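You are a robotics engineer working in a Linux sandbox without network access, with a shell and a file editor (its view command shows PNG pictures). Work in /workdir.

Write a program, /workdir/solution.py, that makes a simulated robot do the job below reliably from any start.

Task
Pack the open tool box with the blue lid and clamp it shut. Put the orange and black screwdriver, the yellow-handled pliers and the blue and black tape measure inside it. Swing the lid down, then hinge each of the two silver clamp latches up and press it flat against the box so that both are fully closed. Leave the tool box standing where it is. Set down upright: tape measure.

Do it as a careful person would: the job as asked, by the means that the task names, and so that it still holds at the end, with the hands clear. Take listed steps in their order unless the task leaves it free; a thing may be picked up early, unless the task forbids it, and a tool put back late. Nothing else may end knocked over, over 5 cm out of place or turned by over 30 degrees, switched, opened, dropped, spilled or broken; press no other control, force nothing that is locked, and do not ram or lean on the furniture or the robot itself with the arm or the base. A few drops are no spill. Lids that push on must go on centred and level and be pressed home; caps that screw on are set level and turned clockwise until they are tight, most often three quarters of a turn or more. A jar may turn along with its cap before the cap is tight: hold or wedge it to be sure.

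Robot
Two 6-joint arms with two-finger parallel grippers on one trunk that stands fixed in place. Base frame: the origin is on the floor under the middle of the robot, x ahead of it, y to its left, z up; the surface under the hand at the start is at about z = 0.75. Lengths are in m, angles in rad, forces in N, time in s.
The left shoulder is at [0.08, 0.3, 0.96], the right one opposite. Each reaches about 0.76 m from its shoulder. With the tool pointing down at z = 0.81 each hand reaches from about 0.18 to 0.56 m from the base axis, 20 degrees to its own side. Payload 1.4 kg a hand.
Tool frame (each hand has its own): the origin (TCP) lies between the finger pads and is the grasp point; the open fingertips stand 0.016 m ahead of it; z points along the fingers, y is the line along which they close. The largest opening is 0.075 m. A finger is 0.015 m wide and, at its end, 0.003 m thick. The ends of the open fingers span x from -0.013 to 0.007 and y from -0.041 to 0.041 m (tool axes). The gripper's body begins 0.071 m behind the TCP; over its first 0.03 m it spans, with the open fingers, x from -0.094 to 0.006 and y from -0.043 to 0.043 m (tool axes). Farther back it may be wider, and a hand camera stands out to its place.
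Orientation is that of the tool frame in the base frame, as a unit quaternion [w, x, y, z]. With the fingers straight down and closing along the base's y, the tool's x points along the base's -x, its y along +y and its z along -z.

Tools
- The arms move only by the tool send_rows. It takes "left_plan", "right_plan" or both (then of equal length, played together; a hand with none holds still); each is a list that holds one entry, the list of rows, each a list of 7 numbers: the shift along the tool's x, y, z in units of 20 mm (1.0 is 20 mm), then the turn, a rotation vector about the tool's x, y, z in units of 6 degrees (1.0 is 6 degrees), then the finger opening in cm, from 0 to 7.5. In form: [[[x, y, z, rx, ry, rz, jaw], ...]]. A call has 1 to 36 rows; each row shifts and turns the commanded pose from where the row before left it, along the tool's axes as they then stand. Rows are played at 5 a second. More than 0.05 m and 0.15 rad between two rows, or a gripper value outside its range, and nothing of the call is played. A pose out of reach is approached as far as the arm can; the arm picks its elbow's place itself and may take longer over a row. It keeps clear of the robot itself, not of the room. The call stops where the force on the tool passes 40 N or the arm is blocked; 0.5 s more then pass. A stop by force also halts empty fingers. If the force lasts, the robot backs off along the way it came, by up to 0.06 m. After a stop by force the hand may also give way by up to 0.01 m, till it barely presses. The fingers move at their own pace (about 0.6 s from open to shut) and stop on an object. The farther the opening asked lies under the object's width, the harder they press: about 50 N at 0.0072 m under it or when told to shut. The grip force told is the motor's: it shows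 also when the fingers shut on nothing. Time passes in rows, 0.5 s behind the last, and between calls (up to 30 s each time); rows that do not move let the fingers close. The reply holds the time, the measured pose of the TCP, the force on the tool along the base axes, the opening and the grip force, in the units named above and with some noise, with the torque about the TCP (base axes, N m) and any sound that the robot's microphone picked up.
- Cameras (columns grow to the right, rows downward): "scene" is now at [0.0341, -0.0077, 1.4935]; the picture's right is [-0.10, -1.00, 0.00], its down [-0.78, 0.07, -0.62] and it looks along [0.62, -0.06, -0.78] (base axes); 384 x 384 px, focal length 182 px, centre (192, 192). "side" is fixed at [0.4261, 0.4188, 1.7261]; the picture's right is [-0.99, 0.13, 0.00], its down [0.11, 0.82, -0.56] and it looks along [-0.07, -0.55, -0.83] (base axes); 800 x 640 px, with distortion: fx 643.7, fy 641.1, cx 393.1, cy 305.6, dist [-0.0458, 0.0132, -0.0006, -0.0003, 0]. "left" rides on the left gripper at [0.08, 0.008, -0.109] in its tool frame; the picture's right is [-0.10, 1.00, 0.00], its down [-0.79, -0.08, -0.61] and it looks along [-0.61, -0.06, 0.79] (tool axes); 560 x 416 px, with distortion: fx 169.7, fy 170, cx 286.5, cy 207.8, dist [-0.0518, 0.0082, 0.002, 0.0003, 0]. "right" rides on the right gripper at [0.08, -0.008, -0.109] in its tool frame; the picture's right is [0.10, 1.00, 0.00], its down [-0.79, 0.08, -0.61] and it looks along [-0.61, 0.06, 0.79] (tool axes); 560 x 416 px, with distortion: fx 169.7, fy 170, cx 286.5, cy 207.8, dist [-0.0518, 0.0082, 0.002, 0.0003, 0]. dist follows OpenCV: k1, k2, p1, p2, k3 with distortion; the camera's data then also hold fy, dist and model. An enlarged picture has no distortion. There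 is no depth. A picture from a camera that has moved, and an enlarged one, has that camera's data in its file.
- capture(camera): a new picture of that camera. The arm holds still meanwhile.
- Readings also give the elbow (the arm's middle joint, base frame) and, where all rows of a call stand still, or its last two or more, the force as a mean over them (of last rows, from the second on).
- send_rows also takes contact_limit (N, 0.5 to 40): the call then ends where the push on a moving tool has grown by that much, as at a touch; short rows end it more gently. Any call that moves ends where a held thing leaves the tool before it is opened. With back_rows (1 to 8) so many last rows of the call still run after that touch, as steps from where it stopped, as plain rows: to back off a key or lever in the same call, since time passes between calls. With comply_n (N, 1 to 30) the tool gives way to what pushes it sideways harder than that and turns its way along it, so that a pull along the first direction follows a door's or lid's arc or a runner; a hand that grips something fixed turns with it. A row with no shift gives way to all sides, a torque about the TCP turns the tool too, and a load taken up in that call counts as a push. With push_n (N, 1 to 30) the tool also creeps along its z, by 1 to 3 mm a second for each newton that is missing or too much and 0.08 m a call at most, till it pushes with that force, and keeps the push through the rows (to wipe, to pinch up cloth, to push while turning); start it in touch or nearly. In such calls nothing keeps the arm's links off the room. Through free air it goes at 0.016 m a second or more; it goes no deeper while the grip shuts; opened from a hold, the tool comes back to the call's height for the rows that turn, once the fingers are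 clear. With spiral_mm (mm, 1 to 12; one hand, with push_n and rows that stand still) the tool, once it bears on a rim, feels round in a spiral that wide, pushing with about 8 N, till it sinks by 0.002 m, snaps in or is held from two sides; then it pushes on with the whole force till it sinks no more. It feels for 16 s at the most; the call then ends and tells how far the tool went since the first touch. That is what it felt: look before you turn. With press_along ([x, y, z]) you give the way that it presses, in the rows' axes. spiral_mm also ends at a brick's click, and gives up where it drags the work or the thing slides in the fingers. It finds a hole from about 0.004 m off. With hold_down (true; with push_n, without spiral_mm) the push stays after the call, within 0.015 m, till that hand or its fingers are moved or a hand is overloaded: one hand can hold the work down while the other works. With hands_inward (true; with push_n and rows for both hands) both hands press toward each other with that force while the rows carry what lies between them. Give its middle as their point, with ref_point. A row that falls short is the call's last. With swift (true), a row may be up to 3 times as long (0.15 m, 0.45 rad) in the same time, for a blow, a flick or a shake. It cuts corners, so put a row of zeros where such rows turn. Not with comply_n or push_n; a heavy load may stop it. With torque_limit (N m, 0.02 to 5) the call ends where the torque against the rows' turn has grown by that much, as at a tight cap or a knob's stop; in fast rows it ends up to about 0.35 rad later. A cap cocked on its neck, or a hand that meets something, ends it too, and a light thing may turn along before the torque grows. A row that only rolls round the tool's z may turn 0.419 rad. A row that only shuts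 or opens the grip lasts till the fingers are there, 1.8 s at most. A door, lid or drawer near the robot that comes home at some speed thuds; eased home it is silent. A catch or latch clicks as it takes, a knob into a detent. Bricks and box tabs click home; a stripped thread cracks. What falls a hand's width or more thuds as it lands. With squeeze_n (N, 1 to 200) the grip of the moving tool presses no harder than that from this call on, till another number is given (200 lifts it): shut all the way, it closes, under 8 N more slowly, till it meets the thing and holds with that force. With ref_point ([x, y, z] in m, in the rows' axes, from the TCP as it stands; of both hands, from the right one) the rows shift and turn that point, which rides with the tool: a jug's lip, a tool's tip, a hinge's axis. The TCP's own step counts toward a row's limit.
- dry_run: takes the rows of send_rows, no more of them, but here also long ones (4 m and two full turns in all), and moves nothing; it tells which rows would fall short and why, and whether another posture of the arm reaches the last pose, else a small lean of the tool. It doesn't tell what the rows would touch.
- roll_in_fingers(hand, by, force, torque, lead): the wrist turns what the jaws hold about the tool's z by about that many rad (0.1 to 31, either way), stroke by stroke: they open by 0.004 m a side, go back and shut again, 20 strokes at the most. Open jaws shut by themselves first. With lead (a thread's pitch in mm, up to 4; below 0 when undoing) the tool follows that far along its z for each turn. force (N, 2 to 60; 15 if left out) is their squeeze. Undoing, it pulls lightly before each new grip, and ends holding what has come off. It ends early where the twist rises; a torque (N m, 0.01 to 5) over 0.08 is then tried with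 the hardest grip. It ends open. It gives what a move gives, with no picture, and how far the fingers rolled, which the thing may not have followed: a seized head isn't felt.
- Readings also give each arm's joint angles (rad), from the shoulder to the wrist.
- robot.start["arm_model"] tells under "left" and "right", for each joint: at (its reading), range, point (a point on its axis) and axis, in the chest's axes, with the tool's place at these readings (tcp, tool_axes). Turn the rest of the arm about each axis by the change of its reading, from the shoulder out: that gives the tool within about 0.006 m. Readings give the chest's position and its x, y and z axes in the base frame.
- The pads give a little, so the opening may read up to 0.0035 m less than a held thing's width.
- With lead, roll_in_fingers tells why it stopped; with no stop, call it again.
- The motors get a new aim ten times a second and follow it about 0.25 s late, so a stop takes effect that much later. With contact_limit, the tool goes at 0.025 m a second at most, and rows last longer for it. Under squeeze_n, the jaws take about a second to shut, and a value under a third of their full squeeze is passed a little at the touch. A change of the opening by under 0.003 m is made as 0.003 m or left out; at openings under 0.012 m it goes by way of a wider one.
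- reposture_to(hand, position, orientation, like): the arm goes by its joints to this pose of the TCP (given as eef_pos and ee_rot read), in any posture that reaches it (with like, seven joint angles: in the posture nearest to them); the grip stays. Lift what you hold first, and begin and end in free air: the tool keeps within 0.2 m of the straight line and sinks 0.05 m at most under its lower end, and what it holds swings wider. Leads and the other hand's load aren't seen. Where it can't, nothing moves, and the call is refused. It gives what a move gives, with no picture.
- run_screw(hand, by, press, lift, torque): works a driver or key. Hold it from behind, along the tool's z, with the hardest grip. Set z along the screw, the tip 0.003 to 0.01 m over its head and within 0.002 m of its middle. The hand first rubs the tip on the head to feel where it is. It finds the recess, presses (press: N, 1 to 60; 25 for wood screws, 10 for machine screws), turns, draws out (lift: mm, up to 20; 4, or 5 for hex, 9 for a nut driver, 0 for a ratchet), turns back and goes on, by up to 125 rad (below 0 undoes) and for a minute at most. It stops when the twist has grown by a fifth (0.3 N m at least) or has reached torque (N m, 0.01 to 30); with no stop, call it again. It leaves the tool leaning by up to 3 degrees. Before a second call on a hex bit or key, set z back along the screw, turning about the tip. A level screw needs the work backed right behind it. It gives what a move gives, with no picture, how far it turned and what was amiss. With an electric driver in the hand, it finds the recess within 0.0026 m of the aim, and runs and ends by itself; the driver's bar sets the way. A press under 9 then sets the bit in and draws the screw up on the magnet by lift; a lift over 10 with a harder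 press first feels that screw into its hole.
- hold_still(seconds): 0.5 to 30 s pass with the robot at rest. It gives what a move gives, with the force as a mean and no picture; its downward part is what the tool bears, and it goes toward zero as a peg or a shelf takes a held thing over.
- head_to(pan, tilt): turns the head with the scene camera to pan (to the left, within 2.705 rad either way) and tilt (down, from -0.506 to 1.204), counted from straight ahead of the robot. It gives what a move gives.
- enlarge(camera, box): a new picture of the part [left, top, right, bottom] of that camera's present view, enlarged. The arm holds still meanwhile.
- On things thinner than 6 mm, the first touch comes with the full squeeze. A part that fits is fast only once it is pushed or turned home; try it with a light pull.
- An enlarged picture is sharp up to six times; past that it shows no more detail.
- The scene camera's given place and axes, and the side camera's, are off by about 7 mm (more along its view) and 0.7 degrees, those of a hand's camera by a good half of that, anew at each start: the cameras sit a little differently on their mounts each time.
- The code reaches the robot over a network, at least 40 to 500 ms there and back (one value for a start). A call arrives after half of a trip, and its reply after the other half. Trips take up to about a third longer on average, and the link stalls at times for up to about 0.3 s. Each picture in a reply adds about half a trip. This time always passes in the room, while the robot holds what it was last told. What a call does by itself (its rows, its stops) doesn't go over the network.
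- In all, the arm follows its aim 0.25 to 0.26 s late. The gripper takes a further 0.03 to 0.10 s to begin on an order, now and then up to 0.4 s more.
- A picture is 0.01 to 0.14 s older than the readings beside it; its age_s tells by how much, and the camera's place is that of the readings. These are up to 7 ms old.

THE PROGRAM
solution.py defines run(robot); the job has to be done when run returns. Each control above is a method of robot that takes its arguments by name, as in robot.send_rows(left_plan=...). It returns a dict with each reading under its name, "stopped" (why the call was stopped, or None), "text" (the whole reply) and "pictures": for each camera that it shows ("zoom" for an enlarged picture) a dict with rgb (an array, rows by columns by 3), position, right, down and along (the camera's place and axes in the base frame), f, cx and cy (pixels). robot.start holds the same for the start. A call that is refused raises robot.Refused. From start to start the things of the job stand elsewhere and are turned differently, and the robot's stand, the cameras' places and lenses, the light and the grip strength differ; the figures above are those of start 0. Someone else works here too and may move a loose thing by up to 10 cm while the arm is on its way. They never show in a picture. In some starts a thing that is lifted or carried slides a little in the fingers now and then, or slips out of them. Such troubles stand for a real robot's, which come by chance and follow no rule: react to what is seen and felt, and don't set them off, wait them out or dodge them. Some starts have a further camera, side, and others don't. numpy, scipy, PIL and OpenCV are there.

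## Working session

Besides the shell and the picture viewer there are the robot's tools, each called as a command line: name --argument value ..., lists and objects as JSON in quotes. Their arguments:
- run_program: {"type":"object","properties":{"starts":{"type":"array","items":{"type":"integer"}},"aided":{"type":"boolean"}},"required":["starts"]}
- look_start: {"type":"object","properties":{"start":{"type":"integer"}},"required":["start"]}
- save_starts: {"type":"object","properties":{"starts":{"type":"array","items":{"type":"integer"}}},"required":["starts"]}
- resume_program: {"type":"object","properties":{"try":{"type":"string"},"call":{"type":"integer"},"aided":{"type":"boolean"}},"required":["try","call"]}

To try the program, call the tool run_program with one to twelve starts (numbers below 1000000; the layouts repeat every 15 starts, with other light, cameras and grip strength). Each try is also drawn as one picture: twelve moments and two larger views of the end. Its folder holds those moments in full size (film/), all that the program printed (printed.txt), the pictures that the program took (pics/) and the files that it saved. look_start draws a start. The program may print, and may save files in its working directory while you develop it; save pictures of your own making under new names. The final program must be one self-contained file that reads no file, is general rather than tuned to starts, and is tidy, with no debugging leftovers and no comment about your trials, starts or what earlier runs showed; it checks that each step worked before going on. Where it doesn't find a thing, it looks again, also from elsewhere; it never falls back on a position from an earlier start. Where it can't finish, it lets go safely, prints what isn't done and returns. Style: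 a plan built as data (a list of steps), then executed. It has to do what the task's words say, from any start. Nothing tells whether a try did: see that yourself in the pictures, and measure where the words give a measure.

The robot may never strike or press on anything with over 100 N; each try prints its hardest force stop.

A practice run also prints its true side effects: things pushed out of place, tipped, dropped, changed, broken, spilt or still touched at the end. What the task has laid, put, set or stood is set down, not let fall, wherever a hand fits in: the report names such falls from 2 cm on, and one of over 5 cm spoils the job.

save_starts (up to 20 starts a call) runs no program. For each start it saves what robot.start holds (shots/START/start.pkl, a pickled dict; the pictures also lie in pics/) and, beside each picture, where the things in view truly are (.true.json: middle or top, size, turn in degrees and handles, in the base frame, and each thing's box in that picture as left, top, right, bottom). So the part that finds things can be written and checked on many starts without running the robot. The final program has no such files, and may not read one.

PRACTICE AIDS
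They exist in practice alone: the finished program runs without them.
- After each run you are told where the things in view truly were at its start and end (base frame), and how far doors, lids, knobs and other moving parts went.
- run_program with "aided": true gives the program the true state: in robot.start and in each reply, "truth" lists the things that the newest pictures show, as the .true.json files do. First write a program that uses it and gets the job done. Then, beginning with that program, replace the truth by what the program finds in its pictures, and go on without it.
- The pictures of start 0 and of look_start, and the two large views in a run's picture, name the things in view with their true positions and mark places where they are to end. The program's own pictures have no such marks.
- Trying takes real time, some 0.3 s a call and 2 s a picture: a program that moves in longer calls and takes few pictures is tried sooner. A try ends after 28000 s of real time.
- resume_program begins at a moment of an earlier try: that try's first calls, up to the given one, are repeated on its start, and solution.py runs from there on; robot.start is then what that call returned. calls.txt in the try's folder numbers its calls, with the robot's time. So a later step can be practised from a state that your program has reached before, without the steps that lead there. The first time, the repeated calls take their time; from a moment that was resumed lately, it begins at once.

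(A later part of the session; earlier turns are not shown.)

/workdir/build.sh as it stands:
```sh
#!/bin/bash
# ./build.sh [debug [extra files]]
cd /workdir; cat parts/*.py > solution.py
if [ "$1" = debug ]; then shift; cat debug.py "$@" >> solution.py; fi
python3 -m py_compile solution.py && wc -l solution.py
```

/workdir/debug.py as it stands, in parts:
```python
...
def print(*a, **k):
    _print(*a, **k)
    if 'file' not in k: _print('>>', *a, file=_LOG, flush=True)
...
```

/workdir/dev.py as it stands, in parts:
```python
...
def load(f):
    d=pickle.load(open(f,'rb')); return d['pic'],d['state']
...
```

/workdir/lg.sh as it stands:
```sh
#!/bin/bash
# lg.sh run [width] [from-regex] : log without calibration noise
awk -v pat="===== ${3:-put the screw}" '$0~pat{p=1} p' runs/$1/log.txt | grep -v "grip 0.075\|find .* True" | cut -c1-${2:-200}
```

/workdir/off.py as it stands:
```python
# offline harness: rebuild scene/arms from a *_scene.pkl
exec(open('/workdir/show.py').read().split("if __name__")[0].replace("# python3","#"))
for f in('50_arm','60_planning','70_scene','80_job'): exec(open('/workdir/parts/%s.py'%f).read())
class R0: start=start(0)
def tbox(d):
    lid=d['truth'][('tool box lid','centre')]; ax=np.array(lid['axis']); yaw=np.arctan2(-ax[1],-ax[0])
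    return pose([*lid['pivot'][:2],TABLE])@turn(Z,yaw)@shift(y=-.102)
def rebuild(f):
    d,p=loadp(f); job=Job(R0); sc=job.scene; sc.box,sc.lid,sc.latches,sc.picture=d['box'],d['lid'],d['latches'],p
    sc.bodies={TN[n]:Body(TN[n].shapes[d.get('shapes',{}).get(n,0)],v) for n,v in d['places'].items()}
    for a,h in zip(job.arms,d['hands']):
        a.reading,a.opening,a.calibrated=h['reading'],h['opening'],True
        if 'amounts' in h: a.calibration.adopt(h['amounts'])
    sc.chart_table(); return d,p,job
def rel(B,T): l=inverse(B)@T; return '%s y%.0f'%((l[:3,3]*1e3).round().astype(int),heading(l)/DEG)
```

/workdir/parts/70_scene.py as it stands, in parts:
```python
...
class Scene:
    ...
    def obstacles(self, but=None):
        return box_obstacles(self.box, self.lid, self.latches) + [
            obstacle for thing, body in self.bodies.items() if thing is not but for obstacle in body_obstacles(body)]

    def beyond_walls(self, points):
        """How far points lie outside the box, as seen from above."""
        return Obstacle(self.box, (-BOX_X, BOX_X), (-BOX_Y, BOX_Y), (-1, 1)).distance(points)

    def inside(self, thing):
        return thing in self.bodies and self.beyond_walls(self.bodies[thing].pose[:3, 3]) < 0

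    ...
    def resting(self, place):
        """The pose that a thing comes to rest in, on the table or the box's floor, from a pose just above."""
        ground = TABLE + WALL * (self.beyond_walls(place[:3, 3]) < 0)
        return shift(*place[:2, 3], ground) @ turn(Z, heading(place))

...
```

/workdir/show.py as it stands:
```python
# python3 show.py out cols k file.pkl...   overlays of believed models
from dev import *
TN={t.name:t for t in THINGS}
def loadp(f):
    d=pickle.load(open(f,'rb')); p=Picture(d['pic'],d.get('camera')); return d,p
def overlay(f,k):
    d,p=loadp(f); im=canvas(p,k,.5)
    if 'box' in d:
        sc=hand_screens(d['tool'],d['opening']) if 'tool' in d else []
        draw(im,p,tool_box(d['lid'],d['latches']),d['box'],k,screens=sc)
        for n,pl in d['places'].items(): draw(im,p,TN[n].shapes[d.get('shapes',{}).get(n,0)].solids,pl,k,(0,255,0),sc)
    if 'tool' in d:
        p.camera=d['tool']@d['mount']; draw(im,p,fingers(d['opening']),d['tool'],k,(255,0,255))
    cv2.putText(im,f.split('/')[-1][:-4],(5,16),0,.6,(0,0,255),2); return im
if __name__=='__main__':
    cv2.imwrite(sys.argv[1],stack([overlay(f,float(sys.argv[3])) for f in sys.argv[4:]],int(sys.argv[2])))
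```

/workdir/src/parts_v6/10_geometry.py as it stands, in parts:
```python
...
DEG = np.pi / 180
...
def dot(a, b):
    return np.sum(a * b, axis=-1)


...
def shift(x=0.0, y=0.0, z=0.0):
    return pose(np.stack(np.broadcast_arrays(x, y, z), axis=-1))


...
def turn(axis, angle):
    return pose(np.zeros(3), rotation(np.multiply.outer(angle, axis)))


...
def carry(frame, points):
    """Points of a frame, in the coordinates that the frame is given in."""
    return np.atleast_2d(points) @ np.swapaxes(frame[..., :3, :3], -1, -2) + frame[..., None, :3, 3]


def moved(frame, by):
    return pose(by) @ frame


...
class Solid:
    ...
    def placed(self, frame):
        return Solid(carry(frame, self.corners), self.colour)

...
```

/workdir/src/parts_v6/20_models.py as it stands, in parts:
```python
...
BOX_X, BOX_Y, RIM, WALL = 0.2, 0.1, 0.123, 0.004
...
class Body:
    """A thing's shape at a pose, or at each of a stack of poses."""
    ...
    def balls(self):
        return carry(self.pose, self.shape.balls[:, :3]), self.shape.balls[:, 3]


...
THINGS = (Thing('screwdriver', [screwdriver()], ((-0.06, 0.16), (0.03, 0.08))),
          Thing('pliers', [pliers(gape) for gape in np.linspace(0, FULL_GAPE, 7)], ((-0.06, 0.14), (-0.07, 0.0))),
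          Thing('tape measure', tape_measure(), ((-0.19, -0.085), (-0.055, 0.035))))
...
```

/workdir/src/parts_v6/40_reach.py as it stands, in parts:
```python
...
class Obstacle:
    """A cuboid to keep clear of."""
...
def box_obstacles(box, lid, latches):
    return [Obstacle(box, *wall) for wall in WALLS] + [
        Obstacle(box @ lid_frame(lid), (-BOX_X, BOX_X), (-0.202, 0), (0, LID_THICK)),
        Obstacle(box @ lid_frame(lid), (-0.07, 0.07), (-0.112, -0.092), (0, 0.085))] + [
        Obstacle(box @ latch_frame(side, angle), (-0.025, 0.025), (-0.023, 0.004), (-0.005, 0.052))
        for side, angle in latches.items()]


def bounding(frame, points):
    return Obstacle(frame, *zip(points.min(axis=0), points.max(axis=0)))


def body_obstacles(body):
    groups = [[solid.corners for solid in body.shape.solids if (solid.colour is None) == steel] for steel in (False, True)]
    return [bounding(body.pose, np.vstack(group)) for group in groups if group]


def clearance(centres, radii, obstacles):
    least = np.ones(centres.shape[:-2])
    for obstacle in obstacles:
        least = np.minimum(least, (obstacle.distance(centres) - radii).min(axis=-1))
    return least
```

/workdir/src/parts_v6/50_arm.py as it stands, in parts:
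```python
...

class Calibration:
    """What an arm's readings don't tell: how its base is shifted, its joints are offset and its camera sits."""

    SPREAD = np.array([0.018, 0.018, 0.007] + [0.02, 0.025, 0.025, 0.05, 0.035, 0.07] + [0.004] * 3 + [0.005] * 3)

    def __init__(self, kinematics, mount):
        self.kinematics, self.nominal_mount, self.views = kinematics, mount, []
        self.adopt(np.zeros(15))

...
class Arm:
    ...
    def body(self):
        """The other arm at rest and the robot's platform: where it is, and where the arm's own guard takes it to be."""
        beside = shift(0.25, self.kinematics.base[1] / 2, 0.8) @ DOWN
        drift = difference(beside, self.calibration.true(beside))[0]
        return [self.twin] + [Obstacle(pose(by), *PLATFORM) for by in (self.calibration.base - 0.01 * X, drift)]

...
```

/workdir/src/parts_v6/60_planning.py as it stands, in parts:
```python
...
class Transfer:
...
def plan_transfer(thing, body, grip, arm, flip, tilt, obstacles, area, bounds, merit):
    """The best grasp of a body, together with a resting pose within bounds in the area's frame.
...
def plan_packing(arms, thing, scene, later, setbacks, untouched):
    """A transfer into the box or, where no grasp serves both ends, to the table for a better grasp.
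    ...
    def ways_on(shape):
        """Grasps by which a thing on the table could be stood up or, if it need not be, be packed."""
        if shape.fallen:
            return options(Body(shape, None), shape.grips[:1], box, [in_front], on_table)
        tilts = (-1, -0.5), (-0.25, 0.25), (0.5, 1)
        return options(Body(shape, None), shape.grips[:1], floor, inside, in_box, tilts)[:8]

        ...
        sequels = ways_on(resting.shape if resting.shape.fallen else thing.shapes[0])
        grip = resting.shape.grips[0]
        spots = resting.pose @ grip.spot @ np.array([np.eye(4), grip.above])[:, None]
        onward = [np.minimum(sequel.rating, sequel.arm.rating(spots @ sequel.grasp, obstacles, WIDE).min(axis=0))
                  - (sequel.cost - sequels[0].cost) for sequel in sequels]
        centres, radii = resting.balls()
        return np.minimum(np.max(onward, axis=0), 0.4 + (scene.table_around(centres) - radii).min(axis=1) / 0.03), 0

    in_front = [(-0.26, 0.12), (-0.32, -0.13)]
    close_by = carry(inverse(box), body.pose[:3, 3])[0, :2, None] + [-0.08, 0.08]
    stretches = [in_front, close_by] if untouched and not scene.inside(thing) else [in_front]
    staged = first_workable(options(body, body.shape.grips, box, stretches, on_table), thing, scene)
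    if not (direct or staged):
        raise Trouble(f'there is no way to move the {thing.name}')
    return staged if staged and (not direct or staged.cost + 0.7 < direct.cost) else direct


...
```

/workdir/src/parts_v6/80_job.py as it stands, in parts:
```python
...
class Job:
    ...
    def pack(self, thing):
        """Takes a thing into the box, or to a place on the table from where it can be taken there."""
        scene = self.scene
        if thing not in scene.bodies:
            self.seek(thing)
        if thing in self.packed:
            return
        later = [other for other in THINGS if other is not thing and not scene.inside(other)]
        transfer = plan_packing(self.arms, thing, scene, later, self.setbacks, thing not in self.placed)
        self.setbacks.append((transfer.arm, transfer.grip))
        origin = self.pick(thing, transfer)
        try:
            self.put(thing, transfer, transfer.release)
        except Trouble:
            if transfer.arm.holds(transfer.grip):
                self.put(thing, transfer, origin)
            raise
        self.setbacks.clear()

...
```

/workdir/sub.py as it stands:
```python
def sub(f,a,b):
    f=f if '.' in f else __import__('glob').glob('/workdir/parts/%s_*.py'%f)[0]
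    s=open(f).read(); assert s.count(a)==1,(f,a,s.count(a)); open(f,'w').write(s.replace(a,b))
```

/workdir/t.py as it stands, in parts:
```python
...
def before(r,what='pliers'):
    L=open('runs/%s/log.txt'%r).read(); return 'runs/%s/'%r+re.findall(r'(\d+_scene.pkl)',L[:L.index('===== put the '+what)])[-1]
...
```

```bash
cd /workdir && export OMP_NUM_THREADS=1 OPENBLAS_NUM_THREADS=1 && python3 - <<'E'
from sub import sub
sub('60', '''    # The lower fingertip goes down to the table, and the closing fingers take the twist out.''', '''    # The lower fingertip goes down to the table, and the closing fingers take out all but a little of the twist.''')
sub('60', '''    return shift(along) @ turn(Z, twist) @ hand, shift(along) @ hand''', '''    return [shift(along) @ turn(Z, angle) @ hand for angle in (twist, np.clip(twist, -8 * DEG, 8 * DEG))]''')
E
cat > t44.py <<'E'
# screwdriver plan -> best free-grasp rating for the pliers, for variants of the pliers' berth
from t import *
import off, dataclasses
def free(job,th,later):
    sc=job.scene; got=[]
    def spy(thing,start,*a):
        T=_pt(thing,start,*a)
        return T
    obstacles=sc.obstacles(th); box=sc.box; reserved=[Obstacle(box,*o.berth,(-RIM,RIM)) for o in later]
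    def in_box(resting):
        centres, radii = resting.balls()
        off_berth = (centres.mean(axis=1) - carry(box, [*np.mean(th.berth, axis=1), 0]))[:, :2]
        within = -(sc.beyond_walls(centres) + radii).max(axis=1)
        return np.minimum(1.2 + clearance(centres, radii, reserved) / 0.02, within / 0.015), 40 * dot(off_berth, off_berth)
    sh=th.shapes[0]
    Ts=[plan_transfer(th,Body(sh,None),sh.grips[0],a,f,(-1,1),obstacles,box@shift(z=WALL),[(-BOX_X,BOX_X),(-BOX_Y,BOX_Y)],in_box) for a in job.arms for f in (0,np.pi)]
    return min(Ts,key=lambda t:t.cost)
if __name__=='__main__':
  top=float(sys.argv[1]); object.__setattr__(THINGS[1],'berth',((-0.06,0.14),(-0.07,top)))
  for r in sys.argv[2:]:
    d,p,job=rebuild(before(r,'screw')); sc=job.scene; th=THINGS[0]
    T=plan_packing(job.arms,th,sc,list(THINGS[1:]),[],True); P=sc.resting(T.release@T.load.pose)
    o='%s top %.3f %s r %.2f c %.2f %s |'%(r,top,T.arm.side[0],T.rating,T.cost,rel(sc.box,P))
    if sc.beyond_walls(P[:3,3])<0:
      for dy,dyaw in ((0,0),(-.006,-4*np.sign(dot(P[:3,0],sc.box[:3,0])))):
        sc.bodies[th]=Body(T.load.shape,moved(P,dy*sc.box[:3,1])@turn(Z,dyaw*DEG)); F=free(job,THINGS[1],[THINGS[2]])
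        o+=' %s r %.2f c %.2f %s;'%(F.arm.side[0],F.rating,F.cost,rel(sc.box,F.release@F.load.pose))
    print(o,flush=True)
E
R="033_start42 033_start33 033_start21 033_start17 025_start14 027_start27 026_start18 025_start5"
(python3 t44.py 0.0 $R > o1.txt &  python3 t44.py 0.015 $R > o2.txt; wait); cat o1.txt o2.txt
```

```text
033_start42 top 0.000 r r 0.92 c 0.95 [33 36  4] y170 | l r 0.42 c 1.84 [ 10 -30   5] y4; l r 0.22 c 2.14 [  8 -36   6] y4;
033_start33 top 0.000 r r 1.07 c 0.63 [-48  52   4] y-13 | l r 0.41 c 1.35 [ 11 -30   6] y9; l r 0.24 c 1.83 [  9 -42   7] y2;
033_start21 top 0.000 l r 0.43 c 1.62 [24 37  4] y-12 | r r 0.55 c 0.86 [  6 -36   4] y-2; r r 0.53 c 1.07 [  4 -40   7] y-2;
033_start17 top 0.000 r r 1.30 c 0.27 [109  49   4] y171 | r r 1.36 c 0.13 [37 -8  7] y-15; r r 1.19 c 0.19 [ 12 -12   4] y-0;
025_start14 top 0.000 r r 1.11 c 0.53 [49 54  4] y177 | r r 0.74 c 0.82 [ 9 -6  6] y1; l r 0.68 c 1.01 [ 14 -21   5] y16;
027_start27 top 0.000 r r 1.01 c 0.79 [28 51  4] y172 | l r 0.76 c 1.15 [ 17 -28   8] y17; l r 0.49 c 1.50 [ 12 -25   4] y12;
026_start18 top 0.000 r r 1.01 c 0.71 [35 56  4] y177 | l r 0.85 c 0.89 [ 19 -27   9] y14; l r 0.57 c 1.19 [ 14 -22   6] y13;
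025_start5 top 0.000 r r 1.19 c 0.48 [50 45  4] y172 | r r 0.70 c 0.75 [ 20 -15   7] y-7; r r 0.56 c 1.12 [  9 -21   8] y-13;
033_start42 top 0.015 r r 0.97 c 0.77 [35 60  4] y-178 | r r 0.70 c 1.00 [ 8 -4  9] y-2; r r 0.39 c 1.47 [ 11 -11   9] y-4;
033_start33 top 0.015 r r 0.92 c 0.78 [38 50  4] y175 | l r 0.70 c 1.05 [ 15 -29   9] y11; l r 0.47 c 1.30 [ 12 -26   4] y-0;
033_start21 top 0.015 l r 0.36 c 1.71 [15 40  4] y-6 | r r 0.74 c 0.66 [ 86 -34   5] y175; r r 0.46 c 1.17 [ 79 -38   4] y178;
033_start17 top 0.015 r r 1.31 c 0.27 [111  51   4] y179 | r r 1.17 c 0.17 [16 -5  7] y162; r r 0.78 c 0.53 [ 11 -14   6] y163;
025_start14 top 0.015 r r 1.13 c 0.55 [40 53  4] y-179 | r r 0.63 c 0.95 [11 -9  8] y-4; l r 0.46 c 1.27 [  9 -27   7] y16;
027_start27 top 0.015 r r 1.11 c 0.71 [-72  56   4] y-9 | l r 0.56 c 1.24 [ 14 -32   8] y15; l r 0.29 c 1.79 [ 12 -37   8] y13;
026_start18 top 0.015 r r 0.99 c 0.73 [35 44  4] y176 | l r 0.61 c 1.21 [ 16 -32   7] y10; l r 0.41 c 1.59 [ 13 -42   9] y7;
025_start5 top 0.015 r r 1.21 c 0.53 [66 53  4] y172 | r r 1.10 c 0.34 [11 -5  9] y-9; r r 0.93 c 0.56 [ 8 -9  8] y-8;
```

```bash
cd /workdir && export OMP_NUM_THREADS=1 OPENBLAS_NUM_THREADS=1 && python3 - <<'E'
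from sub import sub
sub('20', "((-0.06, 0.14), (-0.07, 0.0))", "((-0.06, 0.14), (-0.07, 0.015))")
sub('40', '''def bounding(frame, points):
    return Obstacle(frame, *zip(points.min(axis=0), points.max(axis=0)))


def body_obstacles(body):
    groups = [[solid.corners for solid in body.shape.solids if (solid.colour is None) == steel] for steel in (False, True)]
    return [bounding(body.pose, np.vstack(group)) for group in groups if group]
''', '''def bounding(frame, points, give=0.0):
    return Obstacle(frame, *zip(points.min(axis=0) + give, points.max(axis=0) - give))


def body_obstacles(body, give):
    """Cuboids round a thing's coloured parts and round its others, less what it may give way by."""
    groups = [[solid.corners for solid in body.shape.solids if (solid.colour is None) == plain]
              for plain in (False, True)]
    return [bounding(body.pose, np.vstack(group), give) for group in groups if group]
''')
sub('70', '''        return box_obstacles(self.box, self.lid, self.latches) + [
            obstacle for thing, body in self.bodies.items() if thing is not but for obstacle in body_obstacles(body)]
''', '''        """The box and the things. To brush a thing that lies flat in the box does no harm."""
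        return box_obstacles(self.box, self.lid, self.latches) + [
            obstacle for thing, body in self.bodies.items() if thing is not but
            for obstacle in body_obstacles(body, 0.005 * (self.inside(thing) and not body.shape.boxy))]
''')
sub('50', '''class Calibration:''', '''class NoRoom(Trouble):
    """What lies in the box leaves no place for another thing."""


class Calibration:''')
sub('60', '''    in_front = [(-0.26, 0.12), (-0.32, -0.13)]
''', '''    ideal = ways_on(thing.shapes[0])[0]
    if direct and direct.cost < ideal.cost + 0.7:
        return direct
    if not direct and ideal.rating < 0.1:
        raise NoRoom(f'there is no room in the box for the {thing.name}')
    in_front = [(-0.26, 0.12), (-0.32, -0.13)]
''')
sub('80', '''        transfer = plan_packing(self.arms, thing, scene, later, self.setbacks, thing not in self.placed)
''', '''        try:
            transfer = plan_packing(self.arms, thing, scene, later, self.setbacks, thing not in self.placed)
        except NoRoom:
            # The things in the box then have to be set down anew, in their berths.
            self.placed.clear()
            self.packed.clear()
            raise
''')
E
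R="033_start42 033_start33 033_start21 033_start17 025_start14 027_start27 026_start18 025_start5"
(python3 t44.py 0.015 $R > o1.txt &  python3 t.py $R > o2.txt; wait); cat o1.txt o2.txt
```

```text
033_start42 top 0.015 r r 0.97 c 0.77 [35 60  4] y-178 | r r 0.78 c 0.81 [29  2  6] y11; r r 0.65 c 1.11 [ 7 -9  8] y-7;
033_start33 top 0.015 r r 0.92 c 0.78 [38 50  4] y175 | l r 0.87 c 0.73 [ 16 -19   6] y14; l r 0.70 c 0.98 [ 11 -22   6] y16;
033_start21 top 0.015 l r 0.36 c 1.71 [15 40  4] y-6 | r r 0.80 c 0.53 [ 77 -18   4] y180; r r 0.74 c 0.79 [ 81 -38   5] y-180;
033_start17 top 0.015 r r 1.35 c 0.26 [110  49   4] y-178 | r r 1.07 c 0.19 [ 24 -12   5] y-12; r r 0.89 c 0.54 [ 18 -13   6] y164;
025_start14 top 0.015 r r 1.14 c 0.54 [53 55  4] y176 | r r 0.94 c 0.52 [11 -2  9] y-7; l r 0.99 c 0.70 [ 17 -20   9] y17;
027_start27 top 0.015 r r 1.02 c 0.71 [-62  56   4] y-10 | r r 0.64 c 1.16 [36 -2  5] y7; l r 0.49 c 1.51 [ 10 -32   8] y9;
026_start18 top 0.015 r r 0.96 c 0.75 [58 50  4] y172 | l r 0.87 c 0.77 [ 18 -21   7] y15; l r 0.81 c 0.80 [ 15 -23   7] y13;
025_start5 top 0.015 r r 1.22 c 0.49 [45 47  4] y172 | r r 0.91 c 0.47 [ 13 -10   8] y-11; r r 0.63 c 0.87 [  8 -14   8] y-10;
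start42 plie g1 l r 0.52 c 1.23 z [-0.25  0.17 -0.95] rest [-252 -260    0] y157 48s | m0.53 r19@10 (35..32) step 28 far [-276   61  113]
start42 plie g0 r r 0.58 c 1.41 z [ 0.43 -0.01 -0.9 ] rest [ 7 -9  8] y-3 5s | m0.14 r9@38 (54..9) step 21 far [-243 -255   76]
start33 plie g2 l r 0.35 c 1.76 z [-0.21  0.34 -0.92] rest [-201 -267    6] y-78 56s | m0.38 r26@6 (30..27) step 25 far [-263   46  132]
start33 plie g0 l r 0.55 c 1.78 z [ 0.71  0.01 -0.71] rest [  3 -34   6] y8 6s | m0.17 r8@29 (32..8) step 22 far [-209 -240  103]
start21 plie g0 l r 1.01 c 0.48 z [ 0.03  0.07 -1.  ] rest [-289  140    0] y-92 70s | m0.69 r27@10 (33..27) step 18 far [-289  146   48]
start21 plie g0 r r 0.92 c 0.54 z [-0.51  0.07 -0.86] rest [ 83 -27   4] y179 5s | m0.29 r22@31 (29..22) step 25 far [-250   13  156]
start17 plie g1 l r 1.18 c 0.52 z [-0.21  0.13 -0.97] rest [-247 -191    2] y121 60s | m0.45 r16@10 (33..30) step 30 far [-276   84  116]
start17 plie g0 r r 1.21 c 0.15 z [-0.29  0.01 -0.96] rest [ 37 -11   7] y166 5s | m0.23 r24@22 (35..24) step 23 far [-244 -191   65]
start14 plie g1 l r 0.77 c 0.84 z [-0.22  0.17 -0.96] rest [-230 -269    0] y132 56s | m0.55 r15@8 (32..43) step 28 far [-275   52  130]
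start14 plie g0 r r 0.80 c 0.84 z [ 0.69 -0.03 -0.72] rest [18 -4  6] y15 5s | m0.18 r12@29 (45..12) step 25 far [-221 -265   61]
start27 plie g1 l r 0.80 c 0.81 z [-0.22  0.18 -0.96] rest [-247 -255    0] y121 59s | m0.55 r18@8 (30..37) step 26 far [-281   67  114]
start27 plie g0 r r 0.85 c 0.91 z [ 0.68  0.05 -0.73] rest [10  2  6] y9 5s | m0.20 r13@30 (44..13) step 23 far [-236 -238   97]
start18 plie g1 l r 0.61 c 1.06 z [-0.24  0.15 -0.96] rest [-276  158    0] y-129 56s | m0.37 r34@0 (34..44) step 13 far [-275  160   48]
start18 plie g0 l r 0.88 c 0.86 z [-0.7   0.03 -0.71] rest [  5 -27   7] y-165 4s | m0.20 r13@4 (35..13) step 27 far [-279   45  124]
start5 plie g1 l r 0.92 c 0.72 z [-0.25  0.27 -0.93] rest [-242 -275    0] y157 50s | m0.40 r17@9 (31..33) step 26 far [-274   49  119]
start5 plie g0 r r 0.85 c 0.63 z [ 0.44  0.01 -0.9 ] rest [10 -9  9] y-10 5s | m0.20 r14@37 (52..14) step 22 far [-229 -271   55]
```

```bash
cd /workdir && ./build.sh debug && ./lg.sh 033_start21 230 | head -12; grep -c . runs/033_start21/log.txt; ./lg.sh 033_start21 170 "swing the lid" | grep -v "  at \[" | head -60
```

```text
1820 solution.py
[46 131s] ===== put the screwdriver in the box
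[46 131s] PLAN screwdriver grip 0 left rating 0.39 z [ 0.55  0.48 -0.68] y [-0.42  0.87  0.26] rest [21 27  4] y-6
[48 173s] 022_sight.pkl left sup 0.74 n 27 err [ 2.4  0.9 -1.9] [ 0.  -0.1  0. ] 
[48 173s]   follow True sup 0.57 n 79 0 [-227 -158   -1] y-90
[50 175s] 023_sight.pkl left sup 0.73 n 22 err [ 3.2  0.4 -0.5] [ 0.  -0.1  0. ] 
[50 175s]   follow True sup 0.68 n 74 0 [-227 -157    1] y-90
[57 182s] TEXT left hand out of reach, approached as far as the arm can: row 1 (row 1: the arm would meet the robot's body; short by 0.005 m and 0.0 rad)
>> While trying to put the screwdriver in the box: the left arm stopped: out of reach.
[60 192s] 024_scene.pkl box [ 0.518 -0.16 ] -44.7 lid 105 latches 90.0 90.0 
      TRUE box [ 0.516 -0.163] -45 | 105.0 | 90.0 | 90.0 | cros [-231 -199   15] y-89 t0 | plie [-238  200    8] y-90 t1 | tape [-231    1   33] y-90 t1
[60 192s] ===== put the screwdriver in the box
[60 192s] PLAN screwdriver grip 0 right rating 0.38 z [ 0.16  0.24 -0.96] y [ 0.49 -0.86 -0.13] rest [10 34  5] y-7
211
[206 489s] ===== swing the lid down
[206 489s] SWEEP left rating 1.48 z [ 0.92  0.01 -0.39] [ 0.84  0.31 -0.44] x [-0.38  0.92 -0.08]
[208 496s] 049_sight.pkl left sup 0.99 n 95 err [ 0.8 -1.6  0.5] [ 0.  -0.1 -0. ] 
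[211 498s] 050_sight.pkl left sup 1.00 n 97 err [ 0.8 -1.3 -0.6] [ 0.  -0.1 -0. ] 
[232 532s] 051_scene.pkl box [ 0.518 -0.16 ] -44.9 lid 0 latches 90.0 90.0 
      TRUE box [ 0.516 -0.162] -45 | -0.0 | 90.0 | 90.0 | cros [73 29 19] y-12 t0 | plie [ 16 -49  12] y3 t1 | tape [-134   -8   37] y176 t1
[232 532s] ===== hinge the left latch up
[232 532s] SWEEP right rating 1.42 z [-0.    0.64 -0.77] [-0.    0.71 -0.71] x [ 0.   -0.71 -0.71]
[234 538s] 052_sight.pkl right sup 0.82 n 138 err [ 0.2 -2.8 -0.9] [-0.  -0.  -0.1] 
[238 542s] 053_sight.pkl right sup 0.80 n 134 err [ 0.  -0.8 -1.7] [-0.1 -0.1 -0. ] 
[245 552s]   grip 0 6 -> 0.0401
[252 562s]   grip 0.064 200 -> 0.0641
[258 570s] 054_scene.pkl box [ 0.518 -0.16 ] -44.8 lid 0 latches 15.0 90.0 
      TRUE box [ 0.516 -0.162] -45 | -0.0 | 15.6 | 90.0 | cros [74 30 19] y-11 t0 | plie [ 16 -49  12] y3 t1 | tape [-134   -8   37] y176 t1
[258 570s] ===== press the left latch flat
[258 570s] SWEEP right rating 0.90 z [ 0.    0.85 -0.52] [ 0.   0.8 -0.6] x [-1. -0.  0.]
[260 576s] 055_sight.pkl right sup 0.77 n 99 err [ 1.3 -0.8 -1.4] [-0.1 -0.1 -0. ] 
[262 577s] 056_sight.pkl right sup 0.75 n 101 err [ 1.2 -0.9 -1.9] [-0.  -0.1 -0. ] 
[267 586s]   grip 0 8 -> 0.0629
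[268 588s]   grip 0 14 -> 0.0629
[269 590s] TEXT heard: click
[269 590s]   grip 0 20 -> 0.0562
[276 599s] 057_scene.pkl box [ 0.52  -0.156] -45.7 lid 0 latches 0.0 90.0 
      TRUE box [ 0.517 -0.159] -46 | -0.0 | 0.0 | 90.0 | cros [74 30 19] y-11 t0 | plie [ 17 -49  12] y3 t1 | tape [-134   -9   37] y176 t1
[276 599s] ===== hinge the right latch up
[276 599s] SWEEP right rating 1.62 z [-0.    0.64 -0.76] [-0.    0.71 -0.71] x [ 0.   -0.71 -0.71]
[278 605s] 058_sight.pkl right sup 0.81 n 138 err [ 1.  -0.6 -0. ] [-0.  -0.1 -0.1] 
[281 607s] 059_sight.pkl right sup 0.76 n 133 err [ 1.5 -0.7 -0.3] [ 0.  -0.1 -0.1] 
[284 614s]   grip 0 6 -> 0.0401
[292 625s]   grip 0.064 200 -> 0.0641
[298 632s] 060_scene.pkl box [ 0.518 -0.157] -46.1 lid 0 latches 0.0 17.5 
      TRUE box [ 0.516 -0.16 ] -46 | -0.0 | 0.0 | 17.7 | cros [73 29 19] y-12 t0 | plie [ 16 -49  12] y3 t1 | tape [-134   -8   37] y176 t1
[298 632s] ===== press the right latch flat
[298 632s] SWEEP right rating 2.27 z [ 0.    0.87 -0.5 ] [ 0.    0.82 -0.57] x [-1. -0.  0.]
[300 638s] 061_sight.pkl right sup 0.76 n 96 err [1.  0.3 0.2] [ 0.1 -0.1 -0.1] 
[301 638s] 062_sight.pkl right sup 0.78 n 96 err [1.2 0.3 0.2] [ 0.1 -0.1 -0.1] 
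[308 649s]   grip 0 8 -> 0.0624
[309 650s]   grip 0 14 -> 0.0624
[310 652s] TEXT heard: click
[310 652s]   grip 0 20 -> 0.0595
[317 662s] 063_scene.pkl box [ 0.518 -0.157] -46.0 lid 0 latches 0.0 0.0 
      TRUE box [ 0.516 -0.16 ] -46 | -0.0 | 0.0 | 0.0 | cros [73 31 19] y-12 t0 | plie [ 15 -48  12] y3 t1 | tape [-134   -8   37] y176 t1
>> The tool box is packed and clamped shut.
[317 662s] END box [ 0.516 -0.16 ] -46 | -0.0 | 0.0 | 0.0 | cros [73 31 19] y-12 t0 | plie [ 15 -48  12] y3 t1 | tape [-134   -8   37] y176 t1
```

run_program --starts '[42,48,44,81]' --aided true

```text
start 42: the program ran to its end; ended at 577 s after 299 calls; force stops 0; side effects: none; picture: runs/034_start42/film.png
truly, at the start (base frame, m): cross screwdriver middle [0.318, -0.035, 0.765], turned -135.0 degrees; tool box top [0.622, -0.057, 0.754], turned -45.0 degrees; pliers middle [0.595, 0.252, 0.758], turned -135.0 degrees; tape measure middle [0.459, 0.107, 0.783], turned -135.0 degrees; tool box lid middle [0.742, 0.063, 0.965], turned to 105.0 degrees (shut 0.0, open 105.0); left tool box latch middle [0.448, -0.073, 0.832], turned to 90.0 degrees (shut 0.0, open 90.0); right tool box latch middle [0.606, -0.231, 0.832], turned to 90.0 degrees (shut 0.0, open 90.0); test lamp switch middle [0.499, -0.444, 0.779], turned to 7.0 degrees (shut -7.0, open 7.0); violet test lamp middle [0.531, -0.44, 0.792], turned 97.0 degrees; tracker power switch middle [0.421, -0.562, 0.8], turned to -7.0 degrees (shut -7.0, open 7.0); violet test lamp cord middle [0.251, -0.509, 0.756]; log key middle [0.385, -0.598, 0.798], slid to -0.0 (shut 0.0, open 0.005); tool box middle [0.619, -0.06, 0.811], turned -45.0 degrees; calibration key middle [0.35, -0.633, 0.798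], slid to -0.0 (shut 0.0, open 0.005); record key middle [0.315, -0.668, 0.798], slid to -0.0 (shut 0.0, open 0.005); blue marker box middle [0.633, -0.661, 0.784], turned -147.0 degrees
truly, at the end (base frame, m): cross screwdriver middle [0.641, -0.005, 0.769], turned -59.0 degrees; tool box top [0.622, -0.058, 0.754], turned -46.0 degrees; pliers middle [0.616, -0.07, 0.762], turned -57.0 degrees; tape measure middle [0.515, 0.018, 0.787], turned 134.0 degrees; tool box lid middle [0.62, -0.06, 0.915], turned to -0.0 degrees (shut 0.0, open 105.0); left tool box latch middle [0.462, -0.057, 0.871], turned to 0.0 degrees (shut 0.0, open 90.0); right tool box latch middle [0.618, -0.218, 0.871], turned to 0.0 degrees (shut 0.0, open 90.0); tracker power switch middle [0.421, -0.562, 0.8], turned to -7.0 degrees (shut -7.0, open 7.0); test lamp switch middle [0.499, -0.444, 0.779], turned to 7.0 degrees (shut -7.0, open 7.0); violet test lamp cord middle [0.251, -0.509, 0.756]; log key middle [0.385, -0.598, 0.798], slid to -0.0 (shut 0.0, open 0.005); violet test lamp middle [0.531, -0.44, 0.792], turned 97.0 degrees; calibration key middle [0.35, -0.633, 0.798], slid to -0.0 (shut 0.0, open 0.005); record key middle [0.315, -0.668, 0.798], slid to -0.0 (shut 0.0, open 0.005); violet test lamp plug middle [0.056, -0.636, 0.825], turned 135.0 degrees; marker tracker cord middle [0.195, -0.697, 0.762]
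truly, parts that move: tool box lid turns from 0 (shut) to 105 (open) degrees: 105 at the start, -0 to 105 on the way, -0 at the end; left tool box latch turns from 0 (shut) to 90 (open) degrees: 90 at the start, -0 to 90 on the way, 0 at the end; right tool box latch turns from 0 (shut) to 90 (open) degrees: 90 at the start, -0 to 90 on the way, 0 at the end; test lamp switch turns from -7 (shut) to 7 (open) degrees: 7 at the start, 7 to 7 on the way, 7 at the end; tracker power switch turns from -7 (shut) to 7 (open) degrees: -7 at the start, -7 to -7 on the way, -7 at the end; log key slides from 0 (shut) to 5 (open) mm: -0 at the start, -0 to -0 on the way, -0 at the end; calibration key slides from 0 (shut) to 5 (open) mm: -0 at the start, -0 to -0 on the way, -0 at the end; record key slides from 0 (shut) to 5 (open) mm: -0 at the start, -0 to -0 on the way, -0 at the end
The tool box is packed and clamped shut.

start 48: the program ran to its end; ended at 649 s after 332 calls; force stops 0; side effects: none; picture: runs/034_start48/film.png
truly, at the start (base frame, m): cross screwdriver middle [0.318, -0.035, 0.765], turned -135.0 degrees; tool box top [0.622, -0.057, 0.754], turned -45.0 degrees; pliers middle [0.595, 0.252, 0.758], turned -135.0 degrees; tape measure middle [0.459, 0.107, 0.783], turned -135.0 degrees; tool box lid middle [0.742, 0.063, 0.965], turned to 105.0 degrees (shut 0.0, open 105.0); left tool box latch middle [0.448, -0.073, 0.832], turned to 90.0 degrees (shut 0.0, open 90.0); right tool box latch middle [0.606, -0.231, 0.832], turned to 90.0 degrees (shut 0.0, open 90.0); test lamp switch middle [0.499, -0.444, 0.779], turned to 7.0 degrees (shut -7.0, open 7.0); violet test lamp middle [0.531, -0.44, 0.792], turned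 97.0 degrees; tracker power switch middle [0.421, -0.562, 0.8], turned to -7.0 degrees (shut -7.0, open 7.0); violet test lamp cord middle [0.251, -0.509, 0.756]; log key middle [0.385, -0.598, 0.798], slid to -0.0 (shut 0.0, open 0.005); calibration key middle [0.35, -0.633, 0.798], slid to -0.0 (shut 0.0, open 0.005); tool box middle [0.619, -0.06, 0.811], turned -45.0 degrees; record key middle [0.315, -0.668, 0.798], slid to -0.0 (shut 0.0, open 0.005); blue marker box middle [0.633, -0.661, 0.784], turned -147.0 degrees
truly, at the end (base frame, m): cross screwdriver middle [0.653, -0.01, 0.769], turned 137.0 degrees; tool box top [0.626, -0.058, 0.754], turned -45.0 degrees; pliers middle [0.623, -0.078, 0.762], turned -30.0 degrees; tape measure middle [0.527, 0.02, 0.787], turned 136.0 degrees; tool box lid middle [0.624, -0.06, 0.915], turned to -0.0 degrees (shut 0.0, open 105.0); left tool box latch middle [0.466, -0.059, 0.871], turned to 0.0 degrees (shut 0.0, open 90.0); right tool box latch middle [0.624, -0.218, 0.871], turned to 0.0 degrees (shut 0.0, open 90.0); tracker power switch middle [0.421, -0.562, 0.8], turned to -7.0 degrees (shut -7.0, open 7.0); test lamp switch middle [0.499, -0.444, 0.779], turned to 7.0 degrees (shut -7.0, open 7.0); violet test lamp cord middle [0.251, -0.509, 0.756]; log key middle [0.385, -0.598, 0.798], slid to -0.0 (shut 0.0, open 0.005); violet test lamp middle [0.531, -0.44, 0.792], turned 97.0 degrees; calibration key middle [0.35, -0.633, 0.798], slid to -0.0 (shut 0.0, open 0.005); record key middle [0.315, -0.668, 0.798], slid to -0.0 (shut 0.0, open 0.005); violet test lamp plug middle [0.056, -0.636, 0.825], turned 135.0 degrees; marker tracker cord middle [0.195, -0.697, 0.762]
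truly, parts that move: tool box lid turns from 0 (shut) to 105 (open) degrees: 105 at the start, -0 to 105 on the way, -0 at the end; left tool box latch turns from 0 (shut) to 90 (open) degrees: 90 at the start, -0 to 90 on the way, 0 at the end; right tool box latch turns from 0 (shut) to 90 (open) degrees: 90 at the start, -0 to 90 on the way, 0 at the end; test lamp switch turns from -7 (shut) to 7 (open) degrees: 7 at the start, 7 to 7 on the way, 7 at the end; tracker power switch turns from -7 (shut) to 7 (open) degrees: -7 at the start, -7 to -7 on the way, -7 at the end; log key slides from 0 (shut) to 5 (open) mm: -0 at the start, -0 to -0 on the way, -0 at the end; calibration key slides from 0 (shut) to 5 (open) mm: -0 at the start, -0 to -0 on the way, -0 at the end; record key slides from 0 (shut) to 5 (open) mm: -0 at the start, -0 to -0 on the way, -0 at the end
While trying to put the pliers in the box: the right hand lost what it held.
The tool box is packed and clamped shut.

start 44: the program ran to its end; ended at 640 s after 307 calls; force stops 0; side effects: none; picture: runs/034_start44/film.png
truly, at the start (base frame, m): cross screwdriver middle [0.318, -0.035, 0.765], turned -135.0 degrees; tool box top [0.622, -0.057, 0.754], turned -45.0 degrees; pliers middle [0.595, 0.252, 0.758], turned -135.0 degrees; tape measure middle [0.459, 0.107, 0.783], turned -135.0 degrees; tool box lid middle [0.742, 0.063, 0.965], turned to 105.0 degrees (shut 0.0, open 105.0); left tool box latch middle [0.448, -0.073, 0.832], turned to 90.0 degrees (shut 0.0, open 90.0); right tool box latch middle [0.606, -0.231, 0.832], turned to 90.0 degrees (shut 0.0, open 90.0); test lamp switch middle [0.499, -0.444, 0.779], turned to 7.0 degrees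 (shut -7.0, open 7.0); violet test lamp middle [0.531, -0.44, 0.792], turned 97.0 degrees; tracker power switch middle [0.421, -0.562, 0.8], turned to -7.0 degrees (shut -7.0, open 7.0); violet test lamp cord middle [0.251, -0.509, 0.756]; log key middle [0.385, -0.598, 0.798], slid to -0.0 (shut 0.0, open 0.005); tool box middle [0.619, -0.06, 0.811], turned -45.0 degrees; calibration key middle [0.35, -0.633, 0.798], slid to -0.0 (shut 0.0, open 0.005); record key middle [0.315, -0.668, 0.798], slid to -0.0 (shut 0.0, open 0.005); blue marker box middle [0.633, -0.661, 0.784], turned -147.0 degrees
truly, at the end (base frame, m): cross screwdriver middle [0.657, -0.022, 0.769], turned 134.0 degrees; tool box top [0.621, -0.058, 0.754], turned -46.0 degrees; pliers middle [0.62, -0.069, 0.762], turned -44.0 degrees; tape measure middle [0.519, 0.022, 0.787], turned 135.0 degrees; tool box lid middle [0.619, -0.06, 0.915], turned to -0.0 degrees (shut 0.0, open 105.0); left tool box latch middle [0.461, -0.057, 0.871], turned to 0.0 degrees (shut 0.0, open 90.0); right tool box latch middle [0.617, -0.218, 0.871], turned to 0.0 degrees (shut 0.0, open 90.0); test lamp switch middle [0.499, -0.444, 0.779], turned to 7.0 degrees (shut -7.0, open 7.0); tracker power switch middle [0.421, -0.562, 0.8], turned to -7.0 degrees (shut -7.0, open 7.0); violet test lamp cord middle [0.251, -0.509, 0.756]; log key middle [0.385, -0.598, 0.798], slid to -0.0 (shut 0.0, open 0.005); violet test lamp middle [0.531, -0.44, 0.792], turned 97.0 degrees; calibration key middle [0.35, -0.633, 0.798], slid to -0.0 (shut 0.0, open 0.005); record key middle [0.315, -0.668, 0.798], slid to -0.0 (shut 0.0, open 0.005); violet test lamp plug middle [0.056, -0.636, 0.825], turned 135.0 degrees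; marker tracker cord middle [0.195, -0.697, 0.762]
truly, parts that move: tool box lid turns from 0 (shut) to 105 (open) degrees: 105 at the start, -0 to 105 on the way, -0 at the end; left tool box latch turns from 0 (shut) to 90 (open) degrees: 90 at the start, -0 to 90 on the way, 0 at the end; right tool box latch turns from 0 (shut) to 90 (open) degrees: 90 at the start, -0 to 90 on the way, 0 at the end; test lamp switch turns from -7 (shut) to 7 (open) degrees: 7 at the start, 7 to 7 on the way, 7 at the end; tracker power switch turns from -7 (shut) to 7 (open) degrees: -7 at the start, -7 to -7 on the way, -7 at the end; log key slides from 0 (shut) to 5 (open) mm: -0 at the start, -0 to -0 on the way, -0 at the end; calibration key slides from 0 (shut) to 5 (open) mm: -0 at the start, -0 to -0 on the way, -0 at the end; record key slides from 0 (shut) to 5 (open) mm: -0 at the start, -0 to -0 on the way, -0 at the end
The tool box is packed and clamped shut.

start 81: the program ran to its end; ended at 727 s after 308 calls; force stops 0; side effects: none; picture: runs/034_start81/film.png
truly, at the start (base frame, m): cross screwdriver middle [0.212, -0.141, 0.765], turned -135.0 degrees; tool box top [0.516, -0.163, 0.754], turned -45.0 degrees; pliers middle [0.489, 0.146, 0.758], turned -135.0 degrees; tape measure middle [0.353, 0.001, 0.783], turned -135.0 degrees; tool box lid middle [0.636, -0.043, 0.965], turned to 105.0 degrees (shut 0.0, open 105.0); left tool box latch middle [0.341, -0.179, 0.832], turned to 90.0 degrees (shut 0.0, open 90.0); right tool box latch middle [0.5, -0.337, 0.832], turned to 90.0 degrees (shut 0.0, open 90.0); tool box middle [0.513, -0.166, 0.811], turned -45.0 degrees; violet test lamp middle [0.425, -0.546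, 0.792], turned 97.0 degrees; test lamp switch middle [0.393, -0.55, 0.779], turned to 7.0 degrees (shut -7.0, open 7.0); tracker power switch middle [0.315, -0.668, 0.8], turned to -7.0 degrees (shut -7.0, open 7.0); violet test lamp cord middle [0.145, -0.615, 0.756]; log key middle [0.279, -0.704, 0.798], slid to -0.0 (shut 0.0, open 0.005)
truly, at the end (base frame, m): cross screwdriver middle [0.577, -0.154, 0.769], turned -57.0 degrees; tool box top [0.51, -0.158, 0.754], turned -46.0 degrees; pliers middle [0.55, -0.212, 0.762], turned 132.0 degrees; tape measure middle [0.414, -0.063, 0.787], turned 128.0 degrees; tool box lid middle [0.508, -0.16, 0.915], turned to -0.0 degrees (shut 0.0, open 105.0); left tool box latch middle [0.35, -0.157, 0.871], turned to 0.0 degrees (shut 0.0, open 90.0); right tool box latch middle [0.506, -0.318, 0.871], turned to 0.0 degrees (shut 0.0, open 90.0); test lamp switch middle [0.393, -0.55, 0.779], turned to 7.0 degrees (shut -7.0, open 7.0); violet test lamp middle [0.425, -0.546, 0.792], turned 97.0 degrees; tool box middle [0.507, -0.161, 0.811], turned -46.0 degrees; tracker power switch middle [0.315, -0.668, 0.8], turned to -7.0 degrees (shut -7.0, open 7.0); log key middle [0.279, -0.704, 0.798], slid to -0.0 (shut 0.0, open 0.005); violet test lamp cord middle [0.145, -0.615, 0.756]; calibration key middle [0.244, -0.739, 0.798], slid to -0.0 (shut 0.0, open 0.005)
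truly, parts that move: tool box lid turns from 0 (shut) to 105 (open) degrees: 105 at the start, -0 to 105 on the way, -0 at the end; left tool box latch turns from 0 (shut) to 90 (open) degrees: 90 at the start, -0 to 90 on the way, 0 at the end; right tool box latch turns from 0 (shut) to 90 (open) degrees: 90 at the start, -0 to 90 on the way, 0 at the end; test lamp switch turns from -7 (shut) to 7 (open) degrees: 7 at the start, 7 to 7 on the way, 7 at the end; tracker power switch turns from -7 (shut) to 7 (open) degrees: -7 at the start, -7 to -7 on the way, -7 at the end; log key slides from 0 (shut) to 5 (open) mm: -0 at the start, -0 to -0 on the way, -0 at the end; calibration key slides from 0 (shut) to 5 (open) mm: -0 at the start, -0 to -0 on the way, -0 at the end; record key slides from 0 (shut) to 5 (open) mm: -0 at the start, -0 to -0 on the way, -0 at the end
The tool box is packed and clamped shut.
```

```bash
cd /workdir && cat > brief.sh <<'E'
#!/bin/bash
for d in "$@"; do echo "## $d"; grep -h "PLAN\|>> \|thud\|END" $d/log.txt | sed -E 's/ z \[.*\] y \[[^]]*\]//; s/^\[([0-9]+) [0-9]+s\]/\1/; s/PLAN //; s/While trying to //; s/ +/ /g' | cut -c1-150; done
E
chmod +x brief.sh; ./brief.sh runs/034_*; grep -c thud runs/033_*/log.txt
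```

```text
## runs/034_start42
45 screwdriver grip 0 right rating 1.04 rest [-80 59 5] y-8
86 pliers grip 1 left rating 0.43 rest [-161 -304 0] y180
123 pliers grip 0 right rating 0.54 rest [ 12 -12 9] y-7
162 tape measure grip 0 left rating 0.87 rest [-132 -30 4] y-180
208 TEXT heard: thud
>> The tool box is packed and clamped shut.
299 END box [ 0.623 -0.058] -46 | -0.0 | 0.0 | 0.0 | cros [-25 50 19] y-13 t0 | plie [ 4 -13 12] y-11 t1 | tape [-130 -24 37] y180 t1
## runs/034_start44
45 screwdriver grip 0 right rating 1.10 rest [42 48 5] y178
78 pliers grip 1 left rating 0.74 rest [-190 -310 0] y160
121 pliers grip 0 right rating 0.68 rest [10 -3 9] y-0
158 tape measure grip 0 left rating 0.98 rest [-131 -23 4] y-179
209 TEXT heard: thud
>> The tool box is packed and clamped shut.
307 END box [ 0.621 -0.058] -46 | -0.0 | 0.0 | 0.0 | cros [-1 51 19] y180 t0 | plie [ 7 -8 12] y2 t1 | tape [-128 -17 37] y-179 t1
## runs/034_start48
45 screwdriver grip 0 right rating 0.99 rest [25 51 5] y178
79 pliers grip 2 left rating 0.84 rest [-150 -299 2] y-78
118 pliers grip 0 right rating 0.74 rest [24 -2 7] y-175
>> put the pliers in the box: the right hand lost what it held.
140 pliers grip 0 left rating 0.70 rest [10 -9 4] y14
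177 tape measure grip 0 left rating 0.97 rest [-129 -18 4] y-179
226 TEXT heard: thud
>> The tool box is packed and clamped shut.
332 END box [ 0.626 -0.059] -45 | -0.0 | 0.0 | 0.0 | cros [-16 53 19] y-178 t0 | plie [ 11 -16 12] y15 t1 | tape [-126 -16 37] y-179 t1
## runs/034_start81
45 screwdriver grip 0 right rating 0.35 rest [-10 55 5] y-10
80 pliers grip 0 left rating 0.98 rest [-295 119 0] y-90
117 pliers grip 0 right rating 1.17 rest [ 60 -19 4] y178
152 tape measure grip 0 right rating 1.38 rest [-135 -9 4] y174
>> The tool box is packed and clamped shut.
308 END box [ 0.51 -0.158] -46 | -0.0 | 0.0 | 0.0 | cros [44 51 19] y-11 t0 | plie [67 -9 12] y178 t1 | tape [-135 -2 37] y174 t1
runs/033_start17/log.txt:1
runs/033_start21/log.txt:0
runs/033_start33/log.txt:0
runs/033_start42/log.txt:0
```

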